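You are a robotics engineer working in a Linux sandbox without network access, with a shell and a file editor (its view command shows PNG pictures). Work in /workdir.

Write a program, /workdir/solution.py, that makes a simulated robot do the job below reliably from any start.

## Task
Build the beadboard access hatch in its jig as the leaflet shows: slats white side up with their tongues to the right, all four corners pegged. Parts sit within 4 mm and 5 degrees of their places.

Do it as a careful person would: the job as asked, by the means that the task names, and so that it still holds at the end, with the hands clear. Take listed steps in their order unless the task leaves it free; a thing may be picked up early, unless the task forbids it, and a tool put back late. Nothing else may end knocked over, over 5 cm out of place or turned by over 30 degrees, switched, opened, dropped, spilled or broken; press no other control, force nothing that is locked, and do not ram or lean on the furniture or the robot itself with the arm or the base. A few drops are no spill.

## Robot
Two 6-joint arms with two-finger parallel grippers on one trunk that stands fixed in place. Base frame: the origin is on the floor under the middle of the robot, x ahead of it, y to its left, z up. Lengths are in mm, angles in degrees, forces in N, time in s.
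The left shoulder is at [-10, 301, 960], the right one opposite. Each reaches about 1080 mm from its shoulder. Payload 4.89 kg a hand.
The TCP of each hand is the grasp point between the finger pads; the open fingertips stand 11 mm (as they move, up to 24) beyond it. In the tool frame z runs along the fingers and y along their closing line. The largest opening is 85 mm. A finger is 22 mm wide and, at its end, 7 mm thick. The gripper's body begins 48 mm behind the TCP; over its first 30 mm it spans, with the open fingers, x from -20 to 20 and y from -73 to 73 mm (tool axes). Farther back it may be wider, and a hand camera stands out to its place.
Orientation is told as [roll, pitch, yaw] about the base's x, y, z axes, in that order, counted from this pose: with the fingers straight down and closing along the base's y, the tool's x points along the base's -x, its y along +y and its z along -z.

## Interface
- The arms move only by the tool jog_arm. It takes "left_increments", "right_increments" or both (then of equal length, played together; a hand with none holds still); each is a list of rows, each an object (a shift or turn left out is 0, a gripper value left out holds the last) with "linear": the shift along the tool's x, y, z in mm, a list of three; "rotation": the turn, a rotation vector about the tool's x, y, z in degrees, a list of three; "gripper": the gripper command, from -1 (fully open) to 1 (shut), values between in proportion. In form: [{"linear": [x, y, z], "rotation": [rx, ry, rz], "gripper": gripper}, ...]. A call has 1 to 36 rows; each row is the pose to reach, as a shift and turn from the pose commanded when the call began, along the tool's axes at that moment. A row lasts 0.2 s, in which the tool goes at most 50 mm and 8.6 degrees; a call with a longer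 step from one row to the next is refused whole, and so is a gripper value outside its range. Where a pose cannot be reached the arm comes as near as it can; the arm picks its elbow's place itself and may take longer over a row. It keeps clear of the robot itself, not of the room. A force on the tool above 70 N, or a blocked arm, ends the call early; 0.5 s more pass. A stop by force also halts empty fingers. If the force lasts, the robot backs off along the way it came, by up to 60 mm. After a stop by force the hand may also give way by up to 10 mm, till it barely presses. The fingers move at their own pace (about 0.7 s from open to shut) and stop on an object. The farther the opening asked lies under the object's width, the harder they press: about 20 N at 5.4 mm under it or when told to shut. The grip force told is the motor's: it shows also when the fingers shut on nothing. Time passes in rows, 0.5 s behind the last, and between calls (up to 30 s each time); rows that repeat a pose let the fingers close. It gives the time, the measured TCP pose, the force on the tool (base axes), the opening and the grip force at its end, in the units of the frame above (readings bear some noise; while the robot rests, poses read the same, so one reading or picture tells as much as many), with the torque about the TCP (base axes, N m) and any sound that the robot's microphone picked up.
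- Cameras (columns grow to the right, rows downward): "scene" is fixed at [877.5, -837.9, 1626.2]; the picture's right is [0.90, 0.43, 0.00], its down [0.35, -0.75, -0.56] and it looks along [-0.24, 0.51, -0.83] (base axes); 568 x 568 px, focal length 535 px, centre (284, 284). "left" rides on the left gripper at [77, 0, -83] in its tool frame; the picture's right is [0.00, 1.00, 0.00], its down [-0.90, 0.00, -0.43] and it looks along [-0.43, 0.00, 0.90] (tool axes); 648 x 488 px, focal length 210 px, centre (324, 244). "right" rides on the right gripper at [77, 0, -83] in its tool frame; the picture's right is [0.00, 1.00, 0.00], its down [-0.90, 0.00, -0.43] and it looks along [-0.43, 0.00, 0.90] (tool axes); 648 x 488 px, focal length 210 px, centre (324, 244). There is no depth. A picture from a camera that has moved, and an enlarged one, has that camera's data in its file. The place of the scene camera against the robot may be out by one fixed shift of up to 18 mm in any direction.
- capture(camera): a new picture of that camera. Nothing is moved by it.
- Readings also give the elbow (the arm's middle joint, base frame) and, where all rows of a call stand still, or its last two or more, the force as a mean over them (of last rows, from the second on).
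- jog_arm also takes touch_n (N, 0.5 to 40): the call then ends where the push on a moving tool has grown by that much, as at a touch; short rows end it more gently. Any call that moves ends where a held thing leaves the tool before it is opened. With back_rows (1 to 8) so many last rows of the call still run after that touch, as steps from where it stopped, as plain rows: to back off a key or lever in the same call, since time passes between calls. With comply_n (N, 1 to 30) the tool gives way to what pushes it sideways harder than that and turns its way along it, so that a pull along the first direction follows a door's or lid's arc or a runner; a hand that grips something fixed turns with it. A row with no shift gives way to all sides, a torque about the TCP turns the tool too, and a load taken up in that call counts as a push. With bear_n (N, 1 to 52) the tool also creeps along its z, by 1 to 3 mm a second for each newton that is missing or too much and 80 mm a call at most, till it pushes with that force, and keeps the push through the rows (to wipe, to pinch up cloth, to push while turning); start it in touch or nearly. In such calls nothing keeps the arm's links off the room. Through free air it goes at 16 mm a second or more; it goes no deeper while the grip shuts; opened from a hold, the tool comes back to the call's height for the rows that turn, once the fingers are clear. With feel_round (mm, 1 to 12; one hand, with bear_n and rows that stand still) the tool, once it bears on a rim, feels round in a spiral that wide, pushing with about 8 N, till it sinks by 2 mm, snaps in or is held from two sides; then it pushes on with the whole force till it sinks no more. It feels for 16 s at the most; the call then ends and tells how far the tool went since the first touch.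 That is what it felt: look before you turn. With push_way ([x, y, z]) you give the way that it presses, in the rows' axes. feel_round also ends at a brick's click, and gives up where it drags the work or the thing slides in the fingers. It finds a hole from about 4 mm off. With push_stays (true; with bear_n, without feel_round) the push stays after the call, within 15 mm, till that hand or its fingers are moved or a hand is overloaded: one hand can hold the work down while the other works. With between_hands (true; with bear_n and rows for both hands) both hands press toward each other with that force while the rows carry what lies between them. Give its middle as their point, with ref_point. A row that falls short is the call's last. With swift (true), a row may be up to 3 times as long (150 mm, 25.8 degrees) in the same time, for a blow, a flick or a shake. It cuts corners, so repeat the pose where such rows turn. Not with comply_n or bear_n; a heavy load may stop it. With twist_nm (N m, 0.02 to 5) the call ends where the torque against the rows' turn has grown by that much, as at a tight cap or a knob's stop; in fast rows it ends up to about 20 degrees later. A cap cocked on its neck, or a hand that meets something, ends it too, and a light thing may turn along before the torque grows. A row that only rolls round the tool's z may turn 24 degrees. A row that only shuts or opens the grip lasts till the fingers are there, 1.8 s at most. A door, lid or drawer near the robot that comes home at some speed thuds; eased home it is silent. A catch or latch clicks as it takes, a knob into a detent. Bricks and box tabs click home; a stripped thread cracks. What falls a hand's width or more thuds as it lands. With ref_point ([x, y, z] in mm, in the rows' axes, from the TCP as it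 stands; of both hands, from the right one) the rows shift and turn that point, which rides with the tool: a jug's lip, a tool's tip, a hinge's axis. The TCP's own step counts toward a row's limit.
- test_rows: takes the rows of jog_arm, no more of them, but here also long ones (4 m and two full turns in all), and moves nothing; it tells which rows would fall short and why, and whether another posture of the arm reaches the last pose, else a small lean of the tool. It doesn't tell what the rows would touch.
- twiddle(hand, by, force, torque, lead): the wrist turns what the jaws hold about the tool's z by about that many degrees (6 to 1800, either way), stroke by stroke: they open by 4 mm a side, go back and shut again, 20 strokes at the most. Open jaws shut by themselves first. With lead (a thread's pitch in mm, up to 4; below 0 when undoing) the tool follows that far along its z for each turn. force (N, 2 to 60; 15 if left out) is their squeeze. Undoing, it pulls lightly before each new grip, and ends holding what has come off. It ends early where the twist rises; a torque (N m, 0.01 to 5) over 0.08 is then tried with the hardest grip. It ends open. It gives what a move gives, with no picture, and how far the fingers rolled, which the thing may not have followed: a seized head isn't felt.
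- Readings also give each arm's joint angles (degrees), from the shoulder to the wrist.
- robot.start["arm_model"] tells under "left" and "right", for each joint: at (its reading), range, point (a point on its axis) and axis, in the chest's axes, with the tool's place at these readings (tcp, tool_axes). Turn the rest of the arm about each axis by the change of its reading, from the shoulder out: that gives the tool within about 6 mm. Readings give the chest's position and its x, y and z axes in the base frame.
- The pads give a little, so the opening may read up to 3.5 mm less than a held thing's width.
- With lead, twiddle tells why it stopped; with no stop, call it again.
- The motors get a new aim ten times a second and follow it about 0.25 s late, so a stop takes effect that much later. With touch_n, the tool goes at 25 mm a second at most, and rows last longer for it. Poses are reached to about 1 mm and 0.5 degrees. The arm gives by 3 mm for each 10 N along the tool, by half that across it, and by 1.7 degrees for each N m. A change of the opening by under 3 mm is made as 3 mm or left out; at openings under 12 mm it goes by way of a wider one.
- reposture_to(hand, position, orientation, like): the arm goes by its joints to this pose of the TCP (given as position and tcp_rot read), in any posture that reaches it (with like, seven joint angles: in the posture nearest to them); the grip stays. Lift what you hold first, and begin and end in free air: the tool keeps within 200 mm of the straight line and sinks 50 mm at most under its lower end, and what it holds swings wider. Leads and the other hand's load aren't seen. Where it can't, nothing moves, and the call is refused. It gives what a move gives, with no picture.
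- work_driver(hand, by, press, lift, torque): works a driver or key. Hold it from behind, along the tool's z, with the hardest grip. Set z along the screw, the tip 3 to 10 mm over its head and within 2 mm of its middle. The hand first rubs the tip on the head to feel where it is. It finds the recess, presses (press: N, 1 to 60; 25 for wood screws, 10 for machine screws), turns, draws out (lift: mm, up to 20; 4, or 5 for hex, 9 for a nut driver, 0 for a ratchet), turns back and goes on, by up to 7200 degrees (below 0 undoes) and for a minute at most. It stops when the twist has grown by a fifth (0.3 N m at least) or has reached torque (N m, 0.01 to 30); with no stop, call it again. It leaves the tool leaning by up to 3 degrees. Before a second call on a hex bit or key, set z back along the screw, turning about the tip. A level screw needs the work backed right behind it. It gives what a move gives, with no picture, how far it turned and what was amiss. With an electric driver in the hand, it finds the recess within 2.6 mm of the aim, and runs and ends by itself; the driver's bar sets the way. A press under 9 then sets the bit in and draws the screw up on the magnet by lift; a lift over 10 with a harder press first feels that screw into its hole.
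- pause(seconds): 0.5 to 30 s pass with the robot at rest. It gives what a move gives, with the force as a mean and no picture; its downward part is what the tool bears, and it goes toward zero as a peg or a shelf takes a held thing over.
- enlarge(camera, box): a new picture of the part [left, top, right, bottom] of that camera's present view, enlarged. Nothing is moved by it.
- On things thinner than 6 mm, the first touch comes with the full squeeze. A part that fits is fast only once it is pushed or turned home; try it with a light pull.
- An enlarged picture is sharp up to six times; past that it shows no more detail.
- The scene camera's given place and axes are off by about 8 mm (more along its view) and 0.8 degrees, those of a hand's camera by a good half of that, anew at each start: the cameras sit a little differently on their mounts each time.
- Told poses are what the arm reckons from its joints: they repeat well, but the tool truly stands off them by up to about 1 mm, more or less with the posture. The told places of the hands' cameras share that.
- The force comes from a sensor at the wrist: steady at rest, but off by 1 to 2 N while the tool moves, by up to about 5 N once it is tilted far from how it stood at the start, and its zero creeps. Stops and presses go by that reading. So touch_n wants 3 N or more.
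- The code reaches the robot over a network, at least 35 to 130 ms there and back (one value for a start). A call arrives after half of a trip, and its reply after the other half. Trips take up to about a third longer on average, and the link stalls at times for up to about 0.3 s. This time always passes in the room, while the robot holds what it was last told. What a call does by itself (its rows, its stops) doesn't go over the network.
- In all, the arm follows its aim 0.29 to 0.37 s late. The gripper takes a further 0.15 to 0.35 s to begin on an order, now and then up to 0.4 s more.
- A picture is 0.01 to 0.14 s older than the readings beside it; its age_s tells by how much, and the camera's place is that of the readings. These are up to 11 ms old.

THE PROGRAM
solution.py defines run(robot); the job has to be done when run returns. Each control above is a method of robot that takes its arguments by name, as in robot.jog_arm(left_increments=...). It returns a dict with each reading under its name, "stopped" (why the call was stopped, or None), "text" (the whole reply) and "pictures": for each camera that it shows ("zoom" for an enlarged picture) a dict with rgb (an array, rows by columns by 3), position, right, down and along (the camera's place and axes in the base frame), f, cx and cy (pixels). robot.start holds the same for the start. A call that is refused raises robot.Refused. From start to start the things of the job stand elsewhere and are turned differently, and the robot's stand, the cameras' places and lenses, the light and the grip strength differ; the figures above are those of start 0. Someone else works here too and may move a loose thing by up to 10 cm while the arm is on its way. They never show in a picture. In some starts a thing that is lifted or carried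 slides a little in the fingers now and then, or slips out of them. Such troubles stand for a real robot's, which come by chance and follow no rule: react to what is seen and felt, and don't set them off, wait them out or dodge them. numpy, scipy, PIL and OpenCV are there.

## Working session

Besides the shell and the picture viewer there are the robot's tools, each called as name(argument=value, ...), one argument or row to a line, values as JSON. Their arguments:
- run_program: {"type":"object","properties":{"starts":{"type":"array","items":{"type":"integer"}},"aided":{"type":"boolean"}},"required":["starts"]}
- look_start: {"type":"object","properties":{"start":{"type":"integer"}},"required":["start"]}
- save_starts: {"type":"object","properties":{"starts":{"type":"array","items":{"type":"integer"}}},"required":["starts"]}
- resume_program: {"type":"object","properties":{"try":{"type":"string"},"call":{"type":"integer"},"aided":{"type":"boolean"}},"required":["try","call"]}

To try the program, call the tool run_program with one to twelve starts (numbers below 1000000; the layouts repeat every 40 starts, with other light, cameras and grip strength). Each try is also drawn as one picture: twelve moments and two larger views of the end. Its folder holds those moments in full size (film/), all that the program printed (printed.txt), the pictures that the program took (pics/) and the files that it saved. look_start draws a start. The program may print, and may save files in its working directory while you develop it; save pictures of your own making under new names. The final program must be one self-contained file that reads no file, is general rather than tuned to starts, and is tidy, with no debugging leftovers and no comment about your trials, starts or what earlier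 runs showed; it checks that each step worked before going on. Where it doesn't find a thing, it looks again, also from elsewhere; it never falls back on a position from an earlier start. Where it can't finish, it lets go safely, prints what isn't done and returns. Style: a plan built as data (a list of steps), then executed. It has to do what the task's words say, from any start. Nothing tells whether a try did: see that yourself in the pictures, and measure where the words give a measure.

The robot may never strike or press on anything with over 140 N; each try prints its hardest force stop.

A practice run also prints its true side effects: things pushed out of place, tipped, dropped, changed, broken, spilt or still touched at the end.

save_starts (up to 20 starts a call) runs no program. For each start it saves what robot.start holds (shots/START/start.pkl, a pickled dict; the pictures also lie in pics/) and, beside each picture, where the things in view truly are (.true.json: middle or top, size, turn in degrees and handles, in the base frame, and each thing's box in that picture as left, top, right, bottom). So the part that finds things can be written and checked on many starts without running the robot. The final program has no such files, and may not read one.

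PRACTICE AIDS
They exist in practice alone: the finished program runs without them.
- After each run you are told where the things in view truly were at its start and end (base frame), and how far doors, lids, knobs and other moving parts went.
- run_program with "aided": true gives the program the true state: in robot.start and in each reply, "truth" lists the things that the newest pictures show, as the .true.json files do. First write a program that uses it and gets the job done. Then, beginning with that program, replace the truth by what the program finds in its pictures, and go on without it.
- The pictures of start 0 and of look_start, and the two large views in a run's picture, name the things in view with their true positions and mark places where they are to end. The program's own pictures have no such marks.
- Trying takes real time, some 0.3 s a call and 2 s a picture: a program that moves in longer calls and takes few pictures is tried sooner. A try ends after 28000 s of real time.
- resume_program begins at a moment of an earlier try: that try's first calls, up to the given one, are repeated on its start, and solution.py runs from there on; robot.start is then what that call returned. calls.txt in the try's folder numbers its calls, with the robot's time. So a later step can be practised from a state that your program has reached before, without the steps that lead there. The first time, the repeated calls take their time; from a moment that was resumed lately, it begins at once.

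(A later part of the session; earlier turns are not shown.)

```bash
cd /workdir; cat src/f_hand.py
```

```text
# ---------------------------------------------------------------- seeing and handling

SKY = 41.0        # above this height the hand and its load clear the hatch and its seated pegs
OVER_PEGS = 62.0  # and above this one, a peg that is not yet pressed home
SHUT = 0.0


class Hand:
    """The working arm with its camera: looks, takes, carries and lets go."""

    def __init__(self, robot):
        self.robot, self.arm = robot, Arm(robot, "right")
        self.mount = np.eye(4)              # how the camera truly sits
        self.lens = self.floor_red = None
        self.load = self.held = None        # the kind of thing in the fingers, and its pose in the tool's frame
        self.asked = SHUT                   # the opening asked for to squeeze it

    @property
    def carried(self):
        return self.arm.pose @ self.held

    def holds(self):
        return self.load is not None and self.arm.gap > self.asked + 3

    def picture(self):
        picture = self.robot.capture(camera="right")["pictures"]["right"]
        view = View(picture, self.arm.pose, self.arm.gap, self.arm.frame, self.mount)
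        self.lens = view, inverse(view.tool) @ view.camera
        DBG.view(view)
        return view

    def close_up(self, point, radius):
        """An enlarged picture of what lies within a radius of the point."""
        view, seat = self.lens
        camera = self.arm.pose @ seat
        height, width = view.clear.shape
        half = np.clip(radius * view.f / apply(inverse(camera), point)[2], height / 12, height / 2)
        half = np.array([half * width / height, half])
        middle = np.clip(view.project(point, camera), half, [width, height] - half)
        box = [int(round(v)) for v in (*middle - half, *middle + half)]
        picture = self.robot.enlarge(camera="right", box=box)["pictures"]["zoom"]
        view = View(picture, self.arm.pose, self.arm.gap, self.arm.frame, self.mount)
        DBG.view(view)
        return view

    def aloft(self, tool):
        """The same pose, raised if need be till the hand and its load pass over everything."""
        points = hand_points(15)
        if self.load is not None:
            points = np.vstack([points, self.load.box(self.held)])
        return raised(tool, max(0.0, SKY - apply(tool, points)[:, 2].min()))

    def travel(self, target, gap=None):
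        """Goes up, over and down to the target. The hand turns upright and well in front of the leaflet."""
        arm, way = self.arm, []
        if apart(arm.aim, target)[1] > 10 or np.linalg.norm((target - arm.aim)[:2, 3]) > 15:
            way = [self.aloft(arm.aim), self.aloft(target)]
        if abs(arm.yaw_of(target) - arm.yaw_of(arm.aim)) > 30:
            way[1:1] = [self.aloft(hand_at(min(T[0, 3], 300), min(T[1, 3], 10), T[2, 3], arm.yaw_of(T))) for T in way]
        way = [T for T, after in zip(way, way[1:] + [target]) if max(apart(T, after)) > 0.5]
        arm.fly(*way, target, gap=gap)

    def look(self, pose, gap=85):
        self.travel(pose, gap)
        return self.picture()

    def find_jig(self):
        """Finds the jig, and with it how the camera sits; from then on the arm works in the jig's frame."""
        arm = self.arm
        arm.work_in(inverse(arm.frame))
        arm.fly(at_height(arm.aim, max(1060.0, arm.aim[2, 3])))
        for x, y, yaw in ((620, -200, 0), (700, -350, 45), (560, -120, 90), (720, -260, 0)):
            arm.fly(hand_at(x, y, 1060, yaw))
            jig = jig_in(self.picture(), 752.0)
            if jig is not None:
                break
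        else:
            raise Trouble("the jig was not found")
        arm.work_in(jig)
        poses = hand_at(140, 0, 150), hand_at(125, -60, 120, -90, 25), hand_at(50, 0, 120, 180, 25), hand_at(125, 30, 130, 90)
        views = [self.look(pose) for pose in poses]

        def calibrate(pose, height_spread, reaches):
            for view in views:
                view.camera = view.told
            numbers, support = fit(JIG, views, lambda n: pose @ shift(*n[:3]) @ turn(z=n[3]),
                                   (20, 20, height_spread, 3, 6, 6, 6, 1, 1, 1), reaches, lambda n: nudge(n[4:]))
            log("  calib", numbers, support)
            if support < 0.6:
                raise Trouble("the jig's edges were not clear")
            return pose @ shift(*numbers[:3]) @ turn(z=numbers[3]), nudge(numbers[4:])

        jig, self.mount = calibrate(np.eye(4), 10, (14, 8, 4, 3, 2, 1.5))
        on_plate = jig @ hand_at(150, 0, PLATE_TOP + tip_length(SHUT), 90)
        self.travel(raised(on_plate, 8), SHUT)
        if not arm.touches(raised(on_plate, -6), pace=1.5):
            raise Trouble("the jig's plate was not felt")
        log("  plate felt", arm.pose[2, 3] - on_plate[2, 3], arm.force)
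        jig = raised(jig, arm.pose[2, 3] - on_plate[2, 3])
        arm.fly(raised(arm.aim, 40))
        jig, self.mount = calibrate(jig, 0.1, (10, 6, 4, 3, 2, 1.5))
        self.floor_red = floor_redness(views, jig)
        arm.work_in(jig)

    def take(self, shape, pose, tool, opening, asked):
        """Comes down round a thing from just over it, shuts the fingers and lifts it."""
        arm = self.arm
        touched = arm.touches(tool, 5.0, 3.0)
        if arm.pose[2, 3] > tool[2, 3] + (1.5 if touched else 5.0):
            log("  met", arm.pose[2, 3] - tool[2, 3], arm.stopped)
            raise Missed(f"the fingers did not get down round the {shape.name}")
        shut = arm.open_to(asked)
        self.load, self.held, self.asked = shape, inverse(arm.pose) @ pose, asked
        log("  grip", arm.gap, arm.squeeze, arm.force, six(inverse(tool) @ arm.pose))
        if not shut or not self.holds() or arm.gap > opening - 1.5:
            self.let_go(opening)
            raise Missed(f"the fingers did not get the {shape.name}")
        arm.fly(raised(arm.aim, 30), pace=15.0)

    def let_go(self, gap):
        self.arm.open_to(gap)
        self.load = None
        self.arm.move(self.arm.aim @ shift(z=-25))

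    def put_down(self, pose):
        """Sets the load down in this pose and lets go; tells whether the place was free."""
        tool = pose @ inverse(self.held)
        self.travel(self.aloft(tool))
        self.arm.touches(raised(tool, -8), 4.0, 4.0)
        log("  put down", pose[:3, 3], self.arm.pose[2, 3] - tool[2, 3])
        if self.arm.pose[2, 3] > tool[2, 3] + (18 if self.load is PEG else 8):
            return False
        self.let_go(self.arm.gap + (20 if self.load is not PEG and on_edge(self.held) else 9))
        return True

    def gets_at(self, shape, pose, yaw):
        """Whether the arm reaches a board with the hand at this yaw to it."""
        tools = (tool_on(shape, pose, Grip(yaw, along, 0)) for along in (-15, 15))
        return all(self.arm.reaches(raised(tool, height)) for tool in tools for height in (0, 60))

    def within_reach(self, shape, pose):
        return self.gets_at(shape, pose, 0) or self.gets_at(shape, pose, 180)

    def draw_nearer(self, shape, pose):
        """Draws a board that is too far off to grip toward the bench's front."""
        way = next((way for way in range(20, 240, 20) if self.within_reach(shape, shift(y=15 - way) @ pose)), 120)
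        self.draw(shape, pose, (0, -way))

    def draw(self, shape, pose, way):
        """Sets two fingertips lightly on a board and draws it along."""
        arm = self.arm
        along = (heading(pose) + 90) % 180 - 90
        leaning = (along - 90, 46) if abs(along) < 25 else (-90, 14)
        stances = [(along + 90, 46, 0), (along - 90, 46, 0), *((*leaning, lean) for lean in range(20, 51, 5)), (-110, 14, 50)]
        for yaw, opening, lean in stances:
            tool = hand_at(*apply(pose, (0, 0, shape.size[2])), yaw, lean) @ shift(11 * (lean > 0), 0, -tip_length(opening))
            if arm.reaches(tool) and arm.reaches(self.aloft(tool)) and arm.reaches(shift(*way) @ tool):
                break
        else:
            raise Trouble(f"the {shape.name} is out of reach")
        self.travel(raised(tool, 18), opening)
        if not arm.touches(raised(tool, -20), 4.0):
            raise Trouble(f"the {shape.name} is not where it was seen")
        log("  drawing", lean, yaw, way, arm.pose[2, 3] - tool[2, 3], arm.force)
        arm.move(raised(arm.aim, -1.5))
        log("    pressed", arm.pose[2, 3] - tool[2, 3], arm.force)
        arm.touches(shift(*way) @ arm.aim, 15.0, 5.0)
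        log("    drawn", (arm.pose - tool)[:3, 3], arm.force, arm.stopped)
        arm.fly(self.aloft(arm.aim))

    def take_board(self, shape, pose, yaw, obstacles, again):
        """Takes a board with the hand at this yaw to it; gives where it lay. One that is missed `again` is drawn aside."""
        for _ in range(3):
            _, grip = best_grip(shape, pose, yaw, obstacles)
            view = self.look(raised(tool_on(shape, pose, grip), 52), shape.size[1] + 12)
            kind, seen, *_ = read_board(view, like(shape), pose, (8, 5, 5, 6, 6, 5), (9, 5, 3, 2, 1.5)) or (None, pose)
            log("  hover", kind and kind.name, six(inverse(pose) @ seen), "z %.1f slope %.1f" % (seen[2, 3], slope(seen)), *_, tuple(grip), six(pose))
            mistaken = kind is None or kind is not shape and not on_edge(seen)
            if mistaken or distance_to(obstacles, shape.middle(seen)[None]) < -1:
                raise Trouble(f"the {shape.name} is not where it was seen")
            settled = max(apart(pose, seen)) < 8
            pose = levelled(seen) if slope(seen) < 2.5 else seen
            if settled:
                break
        else:
            raise Trouble(f"the {shape.name} could not be made out")
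        tool, width = tool_on(shape, pose, grip), shape.width(pose)
        self.arm.fly(raised(tool, shape.box(pose)[:, 2].max() + 5 - tool[2, 3] + tip_length(width)), gap=width + grip.room)
        try:
            self.take(shape, pose, tool, width + grip.room, width - 12)
        except Missed:
            if again:
                self.arm.fly(self.aloft(self.arm.aim))
                self.draw(shape, pose, way_clear(view, shape, pose, obstacles))
            raise
        return pose

    def see_board(self):
        """Looks how the board sits in the fingers now."""
        view = self.picture()
        fits = (refine(self.load.outline, [view], self.carried @ turn(y=pitch), (8, 1, 3, 1.5, 6, 1), (9, 5, 3, 2, 1.5))
                for pitch in (0, -10, 10))
        pose = next((pose for pose, support in fits if support > 0.6), None)
        if pose is None or not self.holds():
            raise Trouble(f"the {self.load.name} is not in the fingers as it should be")
        log("  in hand", six(inverse(self.carried) @ pose), 0, "gap", self.arm.gap)
        self.held = inverse(view.tool) @ pose

    def regrip(self, height):
        """Lets go of the board, which lies on the jig's floor, and takes it anew with the fingertips at this height."""
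        arm, width = self.arm, self.load.size[1]
        pose = at_height(levelled(self.carried), 0.0)
        arm.open_to(width + 6)
        arm.move(hand_at(*arm.pose[:2, 3], height + tip_length(width), heading(arm.pose @ FINGERS_DOWN)))
        arm.open_to(self.asked)
        self.held = inverse(arm.pose) @ pose
        self.see_board()

    def slant_at(self, x, y):
        """The least lean toward the robot with which the hand works at this place."""
        return next((lean for lean in (0, -9, -18) if self.arm.reaches(
            hand_at(x, y, OVER_PEGS, 90, lean) @ shift(z=-tip_length(SHUT)))), -24)

    def pointing(self, point, radius):
        """The tool's pose in which the shut fingertips rest on a flat spot of this radius."""
        lean = self.slant_at(*point[:2])
        return raised(hand_at(*point, 90, lean), -radius * np.radians(lean)) @ shift(z=-tip_length(SHUT))

    def push(self, tips, way, force):
        """Pushes with the shut fingers, whose tips come down at the given point; gives where they stop."""
        arm = self.arm
        tool = self.pointing(tips, 11.0)
        self.travel(raised(tool, OVER_PEGS - tips[2]), SHUT)
        arm.fly(raised(tool, HATCH_TOP + 5 - tips[2]))
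        if arm.touches(tool, 5.0, 4.0):
            raise Trouble("the fingers met something on their way down")
        arm.touches(shift(*way) @ tool, force)
        end = apply(arm.pose, (0, 0, tip_length(SHUT)))
        log("  push", end, arm.force, bool(arm.stopped))
        back = shift(*-4 * np.divide(way, np.linalg.norm(way))) @ arm.aim
        arm.move(back, raised(back, OVER_PEGS - tips[2]))
        return end

    def find_peg(self, near):
        """The pose of the peg near this point, from two close views; None if they show none."""
        over = hand_at(near[0], near[1], max(near[2], 8.0) + 58, 90 if near[1] < 20 else 0)
        views = []
        for pose in (over @ shift(x=-CAMERA_ON_TOOL[0]), over):
            self.travel(pose, 60)
            views.append(self.close_up(near, 38))
        return read_peg(views, near, self.floor_red)

    def take_peg(self, pose, tool, opening):
        self.travel(raised(tool, 26), opening)
        self.take(PEG, pose, tool, opening, SHUT)

    def straighten(self, pose, obstacles):
        """Draws a peg that lies aslant in a slot along by its head, so that it lines up with the slot and a grip
        cannot wedge it there. Tells whether the fingers had room for that."""
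        arm, (x, y, z), (along, across, _) = self.arm, pose[:3, 3], np.sign(pose[:3, 2])
        for aside in (4, 2, 0, -2, -4):
            way = [hand_at(x + along * step, y + across * aside, z - 3 + tip_length(SHUT)) for step in (-42, -16, 10)]
            if min(clearance(tool, SHUT, obstacles) for tool in way) > 1.2:
                self.travel(raised(way[0], 35), SHUT)
                if not arm.touches(way[0], 4.0, 3.0):
                    arm.touches(way[-1], 5.0)
                log("  straightened", aside, (arm.pose - way[-1])[:3, 3], arm.force)
                arm.move(raised(arm.aim, 35))
                return True
        return False

    def see_peg(self, view, felt):
        """Looks how the peg sits in the fingers now. One view leaves open how far it is from the camera:
        unless its height was just felt, it is taken to have slid along its axis rather than across."""
        across, axis = np.array([0.0, 1.0, 0.0]), self.held[:3, 2] * [1, 0, 1]
        axis /= np.linalg.norm(axis)
        start = shift(self.held[0, 3], 0, self.held[2, 3])
        start[:3, :3] = np.transpose([np.cross(across, axis), across, axis])
        spread = (2.5, 0.7, 0.3, 1.5, 8, 0) if felt else (0.6, 0.7, 4, 1.5, 8, 0)
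        fits = [refine(PEG, [view], view.tool @ start @ shift(z=-slid) @ turn(y=pitch), spread, (5, 4, 3, 2, 1.2))
                for slid in ((0,) if felt else (0, 5)) for pitch in (0, -14, 14)]
        pose, support = max(fits, key=lambda found: round(found[1], 1))
        log("  peg in hand", six(inverse(view.tool @ start) @ pose), support, self.arm.gap, np.array([f[1] for f in fits]))
        if not self.holds():
            raise Trouble("the peg is no longer in the fingers")
        self.held = inverse(view.tool) @ pose if support > 0.5 else start
```

```bash
cd /workdir; cat src/a_geometry.py src/b_arm.py src/e_grips.py
```

```text
# ---------------------------------------------------------------- geometry
# A pose is a 4 x 4 matrix; lengths are in mm and angles in degrees.

FINGERS_DOWN = np.diag([-1.0, 1.0, -1.0, 1.0])


def shift(x=0.0, y=0.0, z=0.0):
    T = np.eye(4)
    T[:3, 3] = x, y, z
    return T


def turn(x=0.0, y=0.0, z=0.0):
    """The pose turned by a rotation vector."""
    T = np.eye(4)
    T[:3, :3] = cv2.Rodrigues(np.radians([x, y, z]).astype(float))[0]
    return T


def nudge(six):
    return shift(*six[:3]) @ turn(*six[3:])


def inverse(T):
    return np.linalg.inv(T)


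def apply(T, points):
    return np.asarray(points, float) @ T[:3, :3].T + T[:3, 3]


def rotation_of(T):
    return Rotation.from_matrix(T[:3, :3]).as_rotvec(degrees=True)


def apart(A, B):
    """Distance and angle between two poses."""
    D = inverse(A) @ B
    return np.linalg.norm(D[:3, 3]), np.linalg.norm(rotation_of(D))


def heading(T):
    return np.degrees(np.arctan2(T[1, 0] - T[0, 1], T[0, 0] + T[1, 1]))


def slope(T):
    return np.degrees(np.arccos(min(1.0, abs(T[2, 2]))))


def roll(T):
    """How far a pose is turned about its own x axis out of level."""
    return np.degrees(np.arctan2(T[2, 1], T[2, 2]))


def on_edge(T):
    return abs(T[2, 1]) > 0.85


def levelled(T):
    return shift(*T[:3, 3]) @ turn(z=heading(T))


def raised(T, height):
    return shift(z=height) @ T


def at_height(T, z):
    return raised(T, z - T[2, 3])


def hand_at(x, y, z, yaw=0.0, lean=0.0):
    """A tool pose; at yaw 0 the camera is on the -x side, and a positive lean lifts it."""
    return shift(x, y, z) @ turn(z=yaw) @ turn(y=lean) @ FINGERS_DOWN


def box_corners(x, y, z):
    return np.array([[a, b, c] for a in x for b in y for c in z], float)
# ---------------------------------------------------------------- the arm

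class Trouble(Exception):
    """A step did not work out."""


class Missed(Trouble):
    """The fingers did not get hold of a thing."""


class Jammed(Trouble):
    """The jig did not take a board."""


def tip_length(gap):
    """How far the fingertips stand beyond the TCP at this opening."""
    return np.interp(gap, [0, 15, 30, 47, 55, 65, 85], [24.1, 24.5, 23.7, 21.7, 20.3, 17.9, 11.2])


class Arm:
    """One arm. Its poses and forces are told in `frame`, which is at first the base frame."""

    def __init__(self, robot, side):
        self.robot, self.side = robot, side
        self.model = robot.start["arm_model"][side]
        self.frame = np.eye(4)
        self.chest = shift(*robot.start["chest position"])
        self.chest[:3, :3] = np.transpose(robot.start["chest axes"])
        self.read(robot.start)
        self.aim, self.readings = self.pose, 1

    def work_in(self, frame):
        """Goes over to another frame, given in the present one."""
        self.frame = self.frame @ frame
        self.chest, self.pose, self.aim = (inverse(frame) @ T for T in (self.chest, self.pose, self.aim))

    def read(self, reply):
        side = self.side
        pose = shift(*reply[side + "_position"])
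        pose[:3, :3] = Rotation.from_euler("xyz", reply[side + "_tcp_rot"], degrees=True).as_matrix()
        self.pose = inverse(self.frame) @ pose @ FINGERS_DOWN
        DBG.read(self, reply)
        self.gap, self.stopped = reply[side + "_finger_gap"], reply["stopped"]

    def forward(self, joints):
        """The tool's pose at these joint angles, and its Jacobian."""
        T, lines = self.chest, []
        for angle, point, axis in zip(joints - self.model["at"], self.model["point"], self.model["axis"]):
            lines.append((apply(T, point), T[:3, :3] @ axis))
            T = T @ shift(*point) @ turn(*np.multiply(axis, angle)) @ shift(*np.negative(point))
        tool = shift(*self.model["tcp"])
        tool[:3, :3] = np.transpose(self.model["tool_axes"])
        T = T @ tool
        points, axes = np.array(lines).transpose(1, 0, 2)
        return T, np.hstack([np.radians(np.cross(axes, T[:3, 3] - points)), axes]).T

    def reaches(self, target):
        """Whether the arm gets there with a bent elbow, an unfolded wrist and its joints well within their ranges."""
        joints = np.array(self.model["at"], float)
        for _ in range(40):
            T, J = self.forward(joints)
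            miss = np.r_[target[:3, 3] - T[:3, 3], rotation_of(target @ inverse(T))]
            if np.abs(miss).max() < 0.3:
                break
            step = np.linalg.solve(J.T @ J + 0.002 * np.eye(len(joints)), J.T @ miss)
            joints += step * min(1.0, 25 / np.abs(step).max())
            joints[3] = max(joints[3], 8.0)
        else:
            return False
        joints[-1] = (joints[-1] + 180) % 360 - 180
        low, high = np.transpose(self.model["range"])
        inside = (joints > low + 6) & (joints < high - 6) | (low == high)
        return bool(inside.all() and joints[3] > 16 and joints[4] < 238 and 30 < joints[5] < 150)

    def yaw_of(self, T):
        """The tool's yaw, counted so that the wrist does not pass its end stop."""
        x, y = T[:2, 3] - apply(self.chest, self.model["point"][0])[:2]
        middle = np.degrees(np.arctan2(y, x) - np.arcsin(min(1.0, 134 / np.hypot(x, y))))
        return (heading(T @ FINGERS_DOWN) - middle + 180) % 360 - 180 + middle

    def between(self, A, B, pace):
        """Poses on the straight way from A to B, at most `pace` mm and 8 degrees apart."""
        yaws = self.yaw_of(A), self.yaw_of(B)
        leans = [turn(z=-yaw) @ shift(*-T[:3, 3]) @ T for yaw, T in zip(yaws, (A, B))]
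        lean = rotation_of(inverse(leans[0]) @ leans[1])
        way = B[:3, 3] - A[:3, 3]
        count = int(max(np.linalg.norm(way) / pace, (abs(yaws[1] - yaws[0]) + np.linalg.norm(lean)) / 8)) + 1
        return [shift(*A[:3, 3] + s * way) @ turn(z=yaws[0] + s * (yaws[1] - yaws[0])) @ leans[0] @ turn(*s * lean)
                for s in np.arange(1, count + 1) / count]

    def jog(self, poses, gap=None, **options):
        """One call through these poses; tells whether it ran to its end.

        Rows count from the commanded pose, which the readings show only roughly, so it is tracked as `aim`.
        """
        rows = []
        for T in poses:
            step = inverse(self.aim) @ T
            rows.append({"linear": step[:3, 3].tolist(), "rotation": rotation_of(step).tolist()})
            if gap is not None:
                rows[-1]["gripper"] = float(np.clip(1 - gap / 42.5, -1, 1))
        self.read(self.robot.jog_arm(**{self.side + "_increments": rows}, **options))
        start, self.aim = self.aim, poses[-1]
        if self.stopped and "touch_n" in options:
            way = (self.aim - start)[:3, 3]
            self.aim = shift(*way * (way @ (self.pose - self.aim)[:3, 3]) / (way @ way + 1e-9)) @ self.aim
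            self.readings = min(self.readings, 2)
        distance, angle = apart(self.pose, self.aim)
        astray = distance > 1.5 or angle > 0.9 if self.stopped else distance > 8 or angle > 4
        if astray or "bear_n" in options or self.stopped and "touch_n" not in options:
            self.aim, self.readings = self.pose, 1
        return not self.stopped

    def move(self, *targets, pace=45.0, gap=None, **options):
        """Goes straight from target to target; tells whether it arrived without a stop."""
        poses = [self.aim]
        for target in targets:
            poses += self.between(poses[-1], target, pace)
        poses = poses[1:] + poses[-1:]
        while len(poses) > 36:
            if not self.jog(poses[:30], gap, **options):
                return False
            poses = poses[30:]
        return self.jog(poses, gap, **options)

    def fly(self, *targets, **options):
        """A move through free air, after which the reading also corrects the tracked aim."""
        if not self.move(*targets, **options):
            raise Trouble("the hand was stopped on its way: " + str(self.stopped))
        self.readings = min(self.readings + 1, 6)
        miss = inverse(self.aim) @ self.pose
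        self.aim = self.aim @ nudge(np.r_[miss[:3, 3], rotation_of(miss)] / self.readings)

    def touches(self, target, force=4.0, pace=2.0):
        """Goes slowly and straight toward the target; tells whether it met something first."""
        return not self.move(target, pace=pace, touch_n=force)

    def line_up(self, target, exact=(1,), free=(1, 0, 0), offsets=(0.0, 0.8, -0.8, 1.6)):
        """Goes to the target. As the arm moves in small jumps, it tries places along the `free` way
        till the `exact` coordinates are right."""
        for offset in offsets:
            self.fly(shift(*np.multiply(free, offset)) @ target)
            if np.linalg.norm((self.pose - target)[exact, 3]) < 0.4 * len(exact) ** 0.7:
                break
        if np.linalg.norm((self.pose - target)[exact, 3]) > 4:
            raise Trouble("the arm does not reach the place")

    def open_to(self, gap):
        return self.jog([self.aim] * 3, gap)
# ---------------------------------------------------------------- room for the hand

def hand_points(gap):
    """Points on the fingers, gripper, camera and wrist, in the tool's frame."""
    tip, half = tip_length(gap), gap / 2
    fingers = [box_corners(np.linspace(-11, 11, 5), side * np.array([half, half + 7.3 + 0.1 * up]), (tip - up,))
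               for side in (-1, 1) for up in (0, 4, 9, 16, 26)]
    knuckles = box_corners((-14, 0, 14), np.linspace(-half - 27, half + 27, 8), (tip - 38,))
    body = box_corners((-38, 0, 38), (-62, -30, 0, 30, 62), (-65, -110))
    camera = CAMERA_ON_TOOL + box_corners((-24, 0, 24), (-24, 0, 24), (-24, 12))
    wrist = box_corners((-60, 0, 60), (-60, 0, 60), (-190, -280))
    return np.vstack([*fingers, knuckles, body, camera, wrist])


def solid(xs, ys, zs, pose=np.eye(4)):
    """An obstacle: a box, as the pose of its middle and its half sizes."""
    return pose @ shift(*np.mean([xs, ys, zs], 1)), np.diff([xs, ys, zs])[:, 0] / 2


def solid_of(shape, pose):
    corners = shape.box(np.eye(4))
    return solid(*np.transpose([corners.min(0), corners.max(0)]), pose)


LEAFLET = solid((-260, 300), (0, 200), (0, 330), shift(0, 137, BENCH) @ turn(x=-33))
FIXTURES = [
    solid((-900, 900), (-900, 900), (-99, BENCH)),
    solid((-18, BASE_END), (-BASE_Y, BASE_Y), (-99, 0)),
    solid(PLATE_X, (-PLATE_Y, PLATE_Y), (-99, PLATE_TOP)),
    solid((-18, 0), (-BASE_Y, BASE_Y), (-99, FENCE_TOP)),
    solid((-18, FENCE_END), (-BASE_Y, -FENCE_Y), (-99, FENCE_TOP)),
    solid((-18, FENCE_END), (FENCE_Y, BASE_Y), (-99, FENCE_TOP)),
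    LEAFLET,
]


def distance_to(obstacles, points):
    """The least distance between the obstacles and these points; below zero, one is inside."""
    least = np.inf
    for pose, half in obstacles:
        beyond = np.abs((points - pose[:3, 3]) @ pose[:3, :3]) - half
        least = min(least, (np.linalg.norm(beyond.clip(0), axis=1) + beyond.max(1).clip(None, 0)).min())
    return least


def clearance(tool, gap, obstacles):
    return distance_to(obstacles, apply(tool, hand_points(gap)))


Grip = namedtuple("Grip", "yaw along room")


def tool_on(shape, pose, grip):
    """The tool's pose for a grip across a board: the closing line level, the fingertips at its grip height."""
    _, width, height = shape.size
    tips = shape.grip_height - height / 2 - width / 2 * abs(np.sin(np.radians(roll(pose))))
    middle = pose @ shift(z=height / 2) @ turn(x=-roll(pose))
    return middle @ hand_at(grip.along, 0, (9.0 if on_edge(pose) else tips) + tip_length(shape.width(pose)), grip.yaw)


def best_grip(shape, pose, yaw, obstacles):
    """The grip near a board's middle that leaves the fingers most room, with its merit."""
    def merit(grip):
        room = clearance(tool_on(shape, pose, grip), shape.width(pose) + grip.room, obstacles)
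        return min(room, 3.0) + grip.room / 10 - abs(grip.along) / 30

    grips = [Grip(yaw, along, room) for along in (0, -15, 15, -30, 30) for room in (9, 5)]
    return max((merit(grip), grip) for grip in grips)


def way_clear(view, shape, pose, obstacles):
    """The way to draw a board aside: off what it leans on, away from other things and from the bench's edge."""
    def merit(side, brightness):
        xs = np.linspace(-0.5, 0.5, 9) * shape.size[0]
        ahead = apply(at_height(levelled(pose), shape.middle(pose)[2]), box_corners(xs, side * np.arange(30, 55, 12), (0,)))
        hindered = distance_to(obstacles, ahead) < 0 or ahead[:, 1].mean() < BENCH_EDGE
        return -5 * hindered - side * roll(pose) / 10 - np.nan_to_num(brightness) / 100

    return 24 * max(zip((-1, 1), shape.beside(view, pose)), key=lambda option: merit(*option))[0] * pose[:2, 1]


def head_grips(pose, slant):
    """Ways to hold a peg so that it can then be set upright into a hole, as (tool pose, width held, drawback).

    A `slant` below zero is the lean that the hand needs at that hole.
    """
    head, axis = pose[:3, 3], pose[:3, 2]
    tilt = np.degrees(np.arccos(axis[2]))
    if tilt == 0:
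        return [(hand_at(*head, yaw, slant) @ shift(z=depth - tip_length(15)), 15, abs(yaw - 90) / 300 + (9 - depth) / 6)
                for yaw in range(-45, 181, 15) for depth in (9.0, 6.0, 3.0)]
    grips = []
    for (yaw, sign), lean in itertools.product(((0, 1), (180, -1)), range(-30, 56, 3)):
        yaw += np.degrees(np.arctan2(axis[1], axis[0]))
        angle = lean - sign * tilt
        for aside in (0.0, 3.0, 6.0) if -43 < angle < (slant or 43) else ():
            tool = hand_at(*head, yaw, lean) @ shift(np.sign(lean) * aside, 0, 3 + abs(angle) / 40 - tip_length(15))
            grips.append((tool, 15, abs(angle) / 40 + aside / 5 + abs(lean) / 100))
    return grips


def rough_grips(pose):
    """Ways to hold a peg just to lay it down elsewhere, as (tool pose, width held, drawback)."""
    points = apply(pose, np.vstack([PEG.head, rings(*((4, z) for z in np.linspace(PEG.tip, -4, 12)))]))
    depths = (5.5, 3.0, -12.0) if pose[2, 2] < -0.97 else (5.5, 3.0)  # one on its head may be held by its tip
    grips = []
    for yaw, aside, depth in itertools.product(range(-45, 135, 9), (0, -4, 4, -7, 7), depths):
        tool = hand_at(*pose[:3, 3], yaw) @ shift(aside, 0, depth - tip_length(15))
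        x, y, z = apply(inverse(tool), points).T
        ys = y[(np.abs(x) < 11.5) & (z < tip_length(15) + 1)]
        skew = abs(tool[:3, 1] @ pose[:3, 2])
        drawback = 3 * skew * np.sqrt(1 - min(skew, 1) ** 2) + skew + abs(aside) / 7 + (5.5 - depth) / 5
        grips.append((tool @ shift(y=(ys.min() + ys.max()) / 2), np.ptp(ys), drawback))
    return grips


def roomiest(grips, obstacles):
    """Of these grips, the best that leaves the hand room: its tool pose, opening and clearance."""
    options = [(tool, width + room, clearance(tool, width + room, obstacles), drawback - room / 15)
               for tool, width, drawback in grips for room in (4, 7, 12)]
    return max(options, key=lambda o: min(o[2], 3.0) + 3 * min(o[2] - 1, 0) - o[3], default=(None, 0, -np.inf))[:3]


def upright(held, tip, yaw):
    """The tool's pose, at this yaw, that holds the peg upright with its tip at a point."""
    axis = FINGERS_DOWN[:3, :3] @ held[:3, 2]
    righting = np.cross(axis, [0, 0, 1])
    righting *= np.degrees(np.arccos(axis[2].clip(-1, 1))) / (np.linalg.norm(righting) + 1e-9)
    tool = turn(z=yaw) @ turn(*righting) @ FINGERS_DOWN
    return shift(*tip - apply(tool @ held, [0, 0, PEG.tip])) @ tool
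```

```bash
cd /workdir; cat src/d_things.py; cat dev/build.sh; ls runs | tail -30
```

```text
# ---------------------------------------------------------------- the things
# The jig's frame: the origin is on its floor at the middle of the left fence's inner face;
# x is the leaflet's right, y runs toward the leaflet.

BENCH, BATTEN_TOP, PLATE_TOP, FENCE_TOP, HATCH_TOP = -12.0, -2.0, 7.0, 10.0, 24.0
BENCH_EDGE = -232.0
FENCE_Y, FENCE_END, PLATE_X, PLATE_Y, BASE_END, BASE_Y = 110.5, 197.0, (46.3, 204.0), 63.7, 295.0, 128.0


def jig_outline():
    def chamfered(top):
        return [(0, top - 1), (-1, top), (0, 1)]

    outline = Outline()
    left, right = PLATE_X
    outline.polygon([(left, -PLATE_Y), (right, -PLATE_Y), (right, PLATE_Y), (left, PLATE_Y)], chamfered(PLATE_TOP), BLUE)
    for a, b in (((0, 8 - FENCE_Y), (0, FENCE_Y - 8)), ((FENCE_END, -FENCE_Y), (8, -FENCE_Y)),
                 ((8, FENCE_Y), (FENCE_END, FENCE_Y))):
        outline.line(a, b, chamfered(FENCE_TOP), BLUE)
    for a, b in ((2 - BASE_Y, -FENCE_Y), (FENCE_Y, BASE_Y - 2)):
        outline.line((FENCE_END, a), (FENCE_END, b), chamfered(FENCE_TOP), BLUE, 2.0)
    rim = [(FENCE_END + 8, -BASE_Y), (BASE_END, -BASE_Y), (BASE_END, BASE_Y), (FENCE_END + 8, BASE_Y)]
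    for a, b in zip(rim, rim[1:]):
        outline.line(a, b, [(0, -1), (-1, 0), (0, -11)], -BLUE)
    for centre in box_corners((-9.6, 185.0), (-119.0, 119.0), (10.3,)):
        outline.hole(centre, 3.35, BLUE)
    return outline.done()


JIG = jig_outline()


class Shape:
    """A kind of board. Its frame: the origin under its middle, x along it, the groove or tongue at -y."""

    def __init__(self, name, size, outline, marks, clear_mark, grip_height, bodies=()):
        self.name, self.size, self.outline = name, size, outline.done()
        self.silhouette = Silhouette(bodies, BRIGHT, 110) if bodies else None  # for when its sides are bright, too
        self.marks, self.clear_mark = np.array(marks, float), clear_mark
        self.grip_height = grip_height

    def box(self, pose, margin=0.0):
        x, y, z = self.size
        return apply(pose, box_corners((-x / 2 - margin, x / 2 + margin), (-y / 2 - margin, y / 2 + margin),
                                       (0, z + margin)))

    def middle(self, pose):
        return apply(pose, (0, 0, self.size[2] / 2))

    def width(self, pose):
        """Its width between the fingers: a board that stands on edge is held by its faces."""
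        return self.size[2 if on_edge(pose) else 1]

    def rolled(self, pose, angle):
        """The pose turned about the board's long axis."""
        return pose @ shift(z=self.size[2] / 2) @ turn(x=angle) @ shift(z=-self.size[2] / 2)

    def marked(self, view, pose, slack=0.0):
        """How much darker the thing's holes or bead lines, sought within `slack`, are than the places opposite."""
        contrasts = [0.0]
        for aside in np.arange(-slack, slack + 0.1, 0.5):
            (dark, seen), (light, also) = (view.colours(apply(pose @ shift(y=aside), self.marks[:, k])) for k in (0, 1))
            if (seen & also).any():
                contrasts.append(1 - dark[seen & also].sum() / light[seen & also].sum())
        return max(contrasts)

    def brightness(self, view, pose, xs, ys, share=50):
        """A percentile of the brightness at a grid of places level with the thing's top; nan if none is in sight."""
        colours, seen = view.colours(apply(pose, box_corners(xs, ys, self.size[2:])))
        return np.percentile(colours[seen].mean(1), share) if seen.any() else np.nan

    def beside(self, view, pose):
        """The brightness beyond each of the two long edges."""
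        xs = np.linspace(-0.35, 0.35, 12) * self.size[0]
        return [self.brightness(view, pose, xs, (28 * side, 33 * side)) for side in (-1, 1)]

    def shows(self, view, pose, support):
        """Whether a fit is to be believed. Where part of the outline is missing, marks and a bright face make up for it."""
        half = self.size[0] / 2
        face, glare = (self.brightness(view, pose, np.linspace(-0.7, 0.7, 12) * half, (-4, 4, 12), share) for share in (15, 85))
        ends = [self.brightness(view, pose, (end * (half + 7), end * (half + 12)), range(-15, 16, 6)) for end in (-1, 1)]
        marks = min(self.marked(view, pose, 2.0) / self.clear_mark, 1.0)
        log("    shows", self.name, support, float(marks), float(face / np.fmin(*self.beside(view, pose))), float(face / np.fmax(*ends)), float(face / glare))
        if self.silhouette and slope(pose) < 45 and marks < 0.5:
            return False
        stands_out = face > 1.45 * np.fmin(*self.beside(view, pose)) and (marks == 1 or face > 1.15 * np.fmax(*ends))
        likely = support + marks / 10 > 0.9 or support + marks / 4 > 0.85 and stands_out
        return support > 0.9 or likely and face > 0.65 * glare and view.frames(self.box(pose, -6.0))


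def stile_shape():
    outline = Outline().polygon([(-110, -22.5), (110, -22.5), (110, 22.5), (-110, 22.5)], [(0, 24)])
    holes = [(x, -9.5, 24) for x in (-91.5, 91.5)]
    for hole in holes:
        outline.hole(np.array(hole), 4.2)
    bodies = [box_corners((-110, 110), (-22.5, 22.5), (0, 24))]
    return Shape("stile", (220, 45, 24), outline, [(hole, np.add(hole, (0, 19, 0))) for hole in holes], 0.45, 13.0, bodies)


def rail_shape():
    body, tenon = [(0, 24)], [(0, 17)]
    outline = Outline().line((-80, -22.5), (80, -22.5), body).line((80, 22.5), (-80, 22.5), body)
    outline.line((80, -14.5), (105, -14.5), tenon).line((105, 22.5), (80, 22.5), tenon)
    outline.line((-105, -14.5), (-80, -14.5), tenon).line((-80, 22.5), (-105, 22.5), tenon)
    tip = [(0, 16), (-1, 17)]
    outline.line((106, -14.5), (106, 22.5), tip, spacing=3.0).line((-106, 22.5), (-106, -14.5), tip, spacing=3.0)
    outline.line((80, -22.5), (80, -14.5), body).line((-80, -14.5), (-80, -22.5), body)
    holes = [(x, 4, 17) for x in (-93, 93)]
    for hole in holes:
        outline.hole(np.array(hole), 4.3)
    bodies = [box_corners((-80, 80), (-22.5, 22.5), (0, 24)), box_corners((-106, 106), (-14.5, 22.4), (7, 17))]
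    return Shape("rail", (212, 45, 24), outline, [(hole, np.add(hole, (0, -12, 0))) for hole in holes], 0.45, 13.0, bodies)


def slat_shape():
    end = [(0, 10)]
    outline = Outline().line((-72.5, -23.5), (72.5, -23.5), [(0, 6.3), (-5.8, 10)])
    outline.line((72.5, 23.5), (-72.5, 23.5), [(0, 9.2), (-0.8, 10)])
    outline.line((72.5, -17), (72.5, 23), end, spacing=2.0).line((-72.5, 23), (-72.5, -17), end, spacing=2.0)
    beads = [((x, -y, 10), (x, y, 10)) for x in range(-60, 61, 6) for y in (9.5, 15.5, 18.5)]
    return Shape("slat", (145, 47, 10), outline, beads, 0.1, 1.5)


def block_shape():
    outline = Outline().polygon([(-85, -15), (85, -15), (85, 15), (-85, 15)], [(0, 17)])
    screws = [((x, 0, 17), (x, 10, 17)) for x in (-76, 76)]
    return Shape("peg block", (170, 30, 17), outline, screws, 0.3, 0.0)


STILE, RAIL, SLAT, BLOCK = stile_shape(), rail_shape(), slat_shape(), block_shape()
HOLE = Outline().hole(np.zeros(3), 4.2, count=40).done()


def like(shape):
    """The shapes that this one could be taken for, itself among them."""
    return [STILE, RAIL] if shape in (STILE, RAIL) else [shape]


def rings(*sections):
    angles = np.linspace(0, 2 * np.pi, 32, endpoint=False)
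    return np.array([[r * np.cos(a), r * np.sin(a), z] for r, z in sections for a in angles])


class Peg(Silhouette):
    """A peg. Its frame: the origin in the middle of its head, z from the tip to the head."""
    name, tip, top = "peg", -26.0, 8.0
    head, shank = rings((7.5, -4), (7.5, 4), (5.5, top)), rings((4, -4), (4, tip + 1.5), (2.8, tip))

    def __init__(self):
        super().__init__((self.head, self.shank), RED, 36, 0.02)

    def box(self, pose, margin=0.0):
        side = (-7.5 - margin, 7.5 + margin)
        return apply(pose, box_corners(side, side, (self.tip - margin, self.top + margin)))

    def overlap(self, view, blob, pose):
        """How well the silhouette covers a patch of the picture, from 0 to 1."""
        drawn = np.zeros(blob.shape, np.uint8)
        for _, pixels in self.hulls(view, pose):
            cv2.fillConvexPoly(drawn, np.round(pixels - 0.5).clip(-9999, 9999).astype(np.int32), 1)
        drawn = (drawn > 0) & (view.clear > 0)
        return (drawn & blob).sum() / max(1, (drawn | blob).sum())


PEG = Peg()


# ---------------------------------------------------------------- finding things in a picture

def jig_in(view, z):
    """The jig's pose, told by its blue plate and fences with the brown floor between them."""
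    def pattern(mean):
        blue = [mean((-70, 70), (-55, 55)), mean((-140, -126), (-120, 120)),
                mean((-125, 70), (-126, -111)), mean((-125, 70), (111, 126))]
        floor = [mean((-118, -85), (-100, 100)), mean((-110, 70), (-104, -70)),
                 mean((-110, 70), (70, 104)), mean((90, 160), (-120, 120))]
        return np.mean(blue, 0) + np.min(blue, 0) - np.mean(floor, 0) - np.max(floor, 0)

    layer = (view.rgb @ BLUE / (view.rgb @ BRIGHT + 20)).clip(-0.4, 0.4)
    found = [refine(JIG, [view], pose @ shift(x=-125), (15, 15, 10, 0.5, 0.5, 4), (16, 10, 6, 4))
             for pose in best_places(view, layer, z, pattern, range(0, 360, 6), anywhere, (60, 60), 3)]
    pose, support = max(found, key=lambda f: f[1], default=(None, 0.0))
    return levelled(pose) if support > 0.55 else None


Reading = namedtuple("Reading", "shape pose support merit")


def read_board(view, shapes, rough, spread=(8, 5, 3, 3, 3, 5), reaches=(9, 5, 3, 2)):
    """Which of these shapes lies about there, and which way round; None if none does.

    A middling fit is begun anew from poses shifted, raised and tilted from it, as long as that betters it.
    """
    def read_from(start):
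        found = []
        for shape, yaw in itertools.product(shapes, (0, 180)):
            for outline in filter(None, (shape.outline, shape.silhouette)):
                if outline is shape.outline and shape.silhouette and slope(start) > 45:
                    continue
                pose, support = refine(outline, [view], start @ turn(z=yaw), spread, reaches)
                marks = shape.marked(view, pose, 2.0) / shape.clear_mark
                found.append((support + marks - yaw / 4000, Reading(shape, pose, support, support + min(marks, 1.0) / 4)))
                if support > 0.85:
                    break
        return max(found, key=lambda f: f[0])[1]

    best = read_from(rough)
    for _ in range(4):
        shape, pose, support, merit = best
        if not 0.15 < support < 0.9:
            break
        ray = (pose - view.camera)[:3, 3] / (view.camera - pose)[2, 3]
        starts = [start for way in (-1, 1) for start in (pose @ shift(x=14 * way), pose @ turn(y=9 * way),
                                                         shape.rolled(pose, 15 * way), shift(*10 * way * ray) @ pose)]
        if shape.silhouette:
            starts += [shape.rolled(shift(*-10 * ray) @ pose, angle) for angle in (-90, 90)]
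        other = max(map(read_from, starts), key=lambda reading: reading.merit)
        if other.merit < merit + 0.04:
            break
        best = other
    return best if best.shape.shows(view, best.pose, best.support) else None


def hole_pairs(view, z):
    """Rough poses of bars whose top is at about this height, told by two dark holes with bright wood between them."""
    scale = view.f / (view.camera[2, 3] - z)
    grey = cv2.GaussianBlur(view.rgb @ BRIGHT, (0, 0), 0.8) + 1
    closed = cv2.morphologyEx(grey, cv2.MORPH_CLOSE, np.ones((int(14 * scale) | 1,) * 2))
    _, _, stats, middles = cv2.connectedComponentsWithStats(((grey < 0.55 * closed) * view.clear).astype(np.uint8))
    holes = [view.on_level(middle + 0.5, z) for middle, (_, _, width, height, area) in zip(middles, stats)
             if 12 < area / scale ** 2 < 110 and area > 0.4 * max(width, height) ** 2]
    poses = []
    for a, b in itertools.permutations(holes, 2):
        if abs(np.linalg.norm(b - a) - 184) < 14:
            colours, seen = view.colours(a + np.linspace(0.1, 0.9, 30)[:, None] * (b - a))
            if seen.all() and np.percentile(colours.mean(1), 10) > 0.8 * np.percentile(colours.mean(1), 90):
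                poses.append(shift(*(a + b) / 2) @ turn(z=np.degrees(np.arctan2(*(b - a)[1::-1]))) @ shift(y=7))
    return poses


def boards_in(searches, shapes, allowed):
    """Readings of the boards of these like-sized shapes at allowed places; a search is a view and a level."""
    half, side, height = np.multiply(shapes[0].size, (0.5, 0.5, 1))

    def pattern(mean):
        inner = (5 - side, side - 5)
        board = np.min([mean((a * half, b * half), inner) for a, b in ((-0.95, -0.5), (-0.5, 0.5), (0.5, 0.95))], 0)
        sides = [mean((-half, half), ys) for ys in ((-side - 11, -side - 2), (side + 2, side + 11))]
        ends = [mean(xs, inner) for xs in ((-half - 16, -half - 2), (half + 2, half + 16))]
        return board - (2 * np.max(sides, 0) + np.sum(sides, 0) + 2 * np.fmax(*ends)) / 6

    readings, found = [], []
    for rank, (view, level) in enumerate(searches):
        layer = view.rgb.min(2) if SLAT in shapes else view.rgb @ BRIGHT
        roughs = best_places(view, layer, level + height, pattern, range(0, 180, 4), allowed, (half, 28), 7)
        if level == HATCH_TOP and STILE in shapes:
            roughs += [pose for pose in hole_pairs(view, level + height) if allowed(*pose[:2, 3])][:12]
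        for rough in roughs:
            reading = read_board(view, shapes, raised(rough, -height))
            if reading:
                readings.append(reading._replace(merit=reading.merit - 0.05 * rank))
    for reading in sorted(readings, key=lambda reading: -reading.merit):
        pixel = view.project(reading.pose[:3, 3])
        if allowed(*reading.pose[:2, 3]) and all(
                np.linalg.norm(view.on_level(pixel, other.pose[2, 3]) - other.pose[:3, 3]) > 25 for other in found):
            found.append(reading)
    return found


def taken_for(view, reading, shape, pose):
    """Whether a reading is but that of a known thing: its face covers no more of the picture than this does."""
    half = np.divide(reading.shape.size, 2)
    face = box_corners(np.linspace(-0.9, 0.9, 10) * half[0], np.linspace(-0.7, 0.7, 4) * half[1], reading.shape.size[2:])
    hull = cv2.convexHull(view.project(shape.box(pose, 1.0)).astype(np.float32))
    return np.mean([cv2.pointPolygonTest(hull, pixel, False) > 0
                    for pixel in view.project(apply(reading.pose, face)).tolist()]) > 0.7


def beyond_bench(view, reading):
    """Whether a reading is of something that is seen past the bench's front edge."""
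    shape, pose = reading[:2]
    return view.on_level(view.project(shape.middle(pose)), BENCH + shape.size[2])[1] < BENCH_EDGE


def redness(colours):
    return np.log((colours[..., 0] + 8) / (colours[..., 1] + 8))


def floor_redness(views, jig):
    """How red the jig's brown floor looks in this light; the pegs are redder."""
    points = apply(jig, box_corners(range(215, 290, 10), range(-110, 111, 10), (0,)))
    return np.median(np.concatenate([redness(colours[seen]) for colours, seen in (v.colours(points) for v in views)]))


def peg_patches(view, floor):
    """Patches of the pegs' colour and size, as (mask, middle pixel)."""
    red = redness(cv2.GaussianBlur(view.rgb, (0, 0), max(0.8, view.f / 500))) > floor + 0.07
    count, labels, stats, middles = cv2.connectedComponentsWithStats((red * view.clear).astype(np.uint8))
    patches = []
    for k in range(1, count):
        depth = apply(inverse(view.camera), view.on_level(middles[k], 5.0))[2]
        if 45 < stats[k, cv2.CC_STAT_AREA] * (depth / view.f) ** 2 < 900:
            patches.append((labels == k, middles[k] + 0.5))
    return patches


def meeting_point(views, pixels):
    """The point nearest to the rays of these pixels."""
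    A, b = np.zeros((3, 3)), np.zeros(3)
    for view, pixel in zip(views, pixels):
        ray = view.on_level(pixel, 0.0) - view.camera[:3, 3]
        across = np.eye(3) - np.outer(ray, ray) / (ray @ ray)
        A, b = A + across, b + across @ view.camera[:3, 3]
    return np.linalg.solve(A, b)


def read_peg(views, near, floor):
    """The pose of the peg that these close views show near a point, or None."""
    patches = [min(peg_patches(view, floor), key=lambda p: np.linalg.norm(p[1] - view.project(near)), default=None)
               for view in views]
    if any(patch is None for patch in patches):
        return None
    middle = meeting_point(views, [pixel for _, pixel in patches])

    def overlap(pose):
        return np.mean([PEG.overlap(view, mask, pose) for view, (mask, _) in zip(views, patches)])

    attitudes = [(0, 0), (0, 180), *((yaw, tilt) for tilt in (25, 55, 85, 120) for yaw in range(0, 360, 24))]
    guesses = [shift(*middle) @ turn(z=yaw) @ turn(y=tilt) @ shift(z=4) for yaw, tilt in attitudes]
    fits = [refine(PEG, views, guess, (5, 5, 5, 25, 25, 0), (5, 4, 3, 2, 1.2))[0]
            for guess in sorted(guesses, key=overlap)[-4:]]
    pose = max(fits, key=lambda pose: overlap(pose) - 0.05 * (pose[2, 2] < -0.5))
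    log("  peg read", pose[:3, 3], "axis", pose[:3, 2], "overlap", overlap(pose))
    if overlap(pose) < 0.6:
        return None
    pose = raised(pose, max(0.0, BENCH - apply(pose, PEG.head)[:, 2].min()))
    return shift(*pose[:3, 3]) if pose[2, 2] > np.cos(np.radians(18)) else pose
#!/bin/bash
# dev/build.sh [final]
cd /workdir; python3 dev/mk.py $1
021_start209
021_start210
021_start211
022_start12
022_start15
022_start21
022_start26
022_start3
022_start30
022_start34
022_start7
023_start17
023_start2
023_start23
023_start29
023_start38
023_start9
024_start2
025_start2
026_start2
027_start10
027_start14
027_start17
027_start2
027_start32
027_start9
028_start17
028_start27
028_start57
028_start67
```

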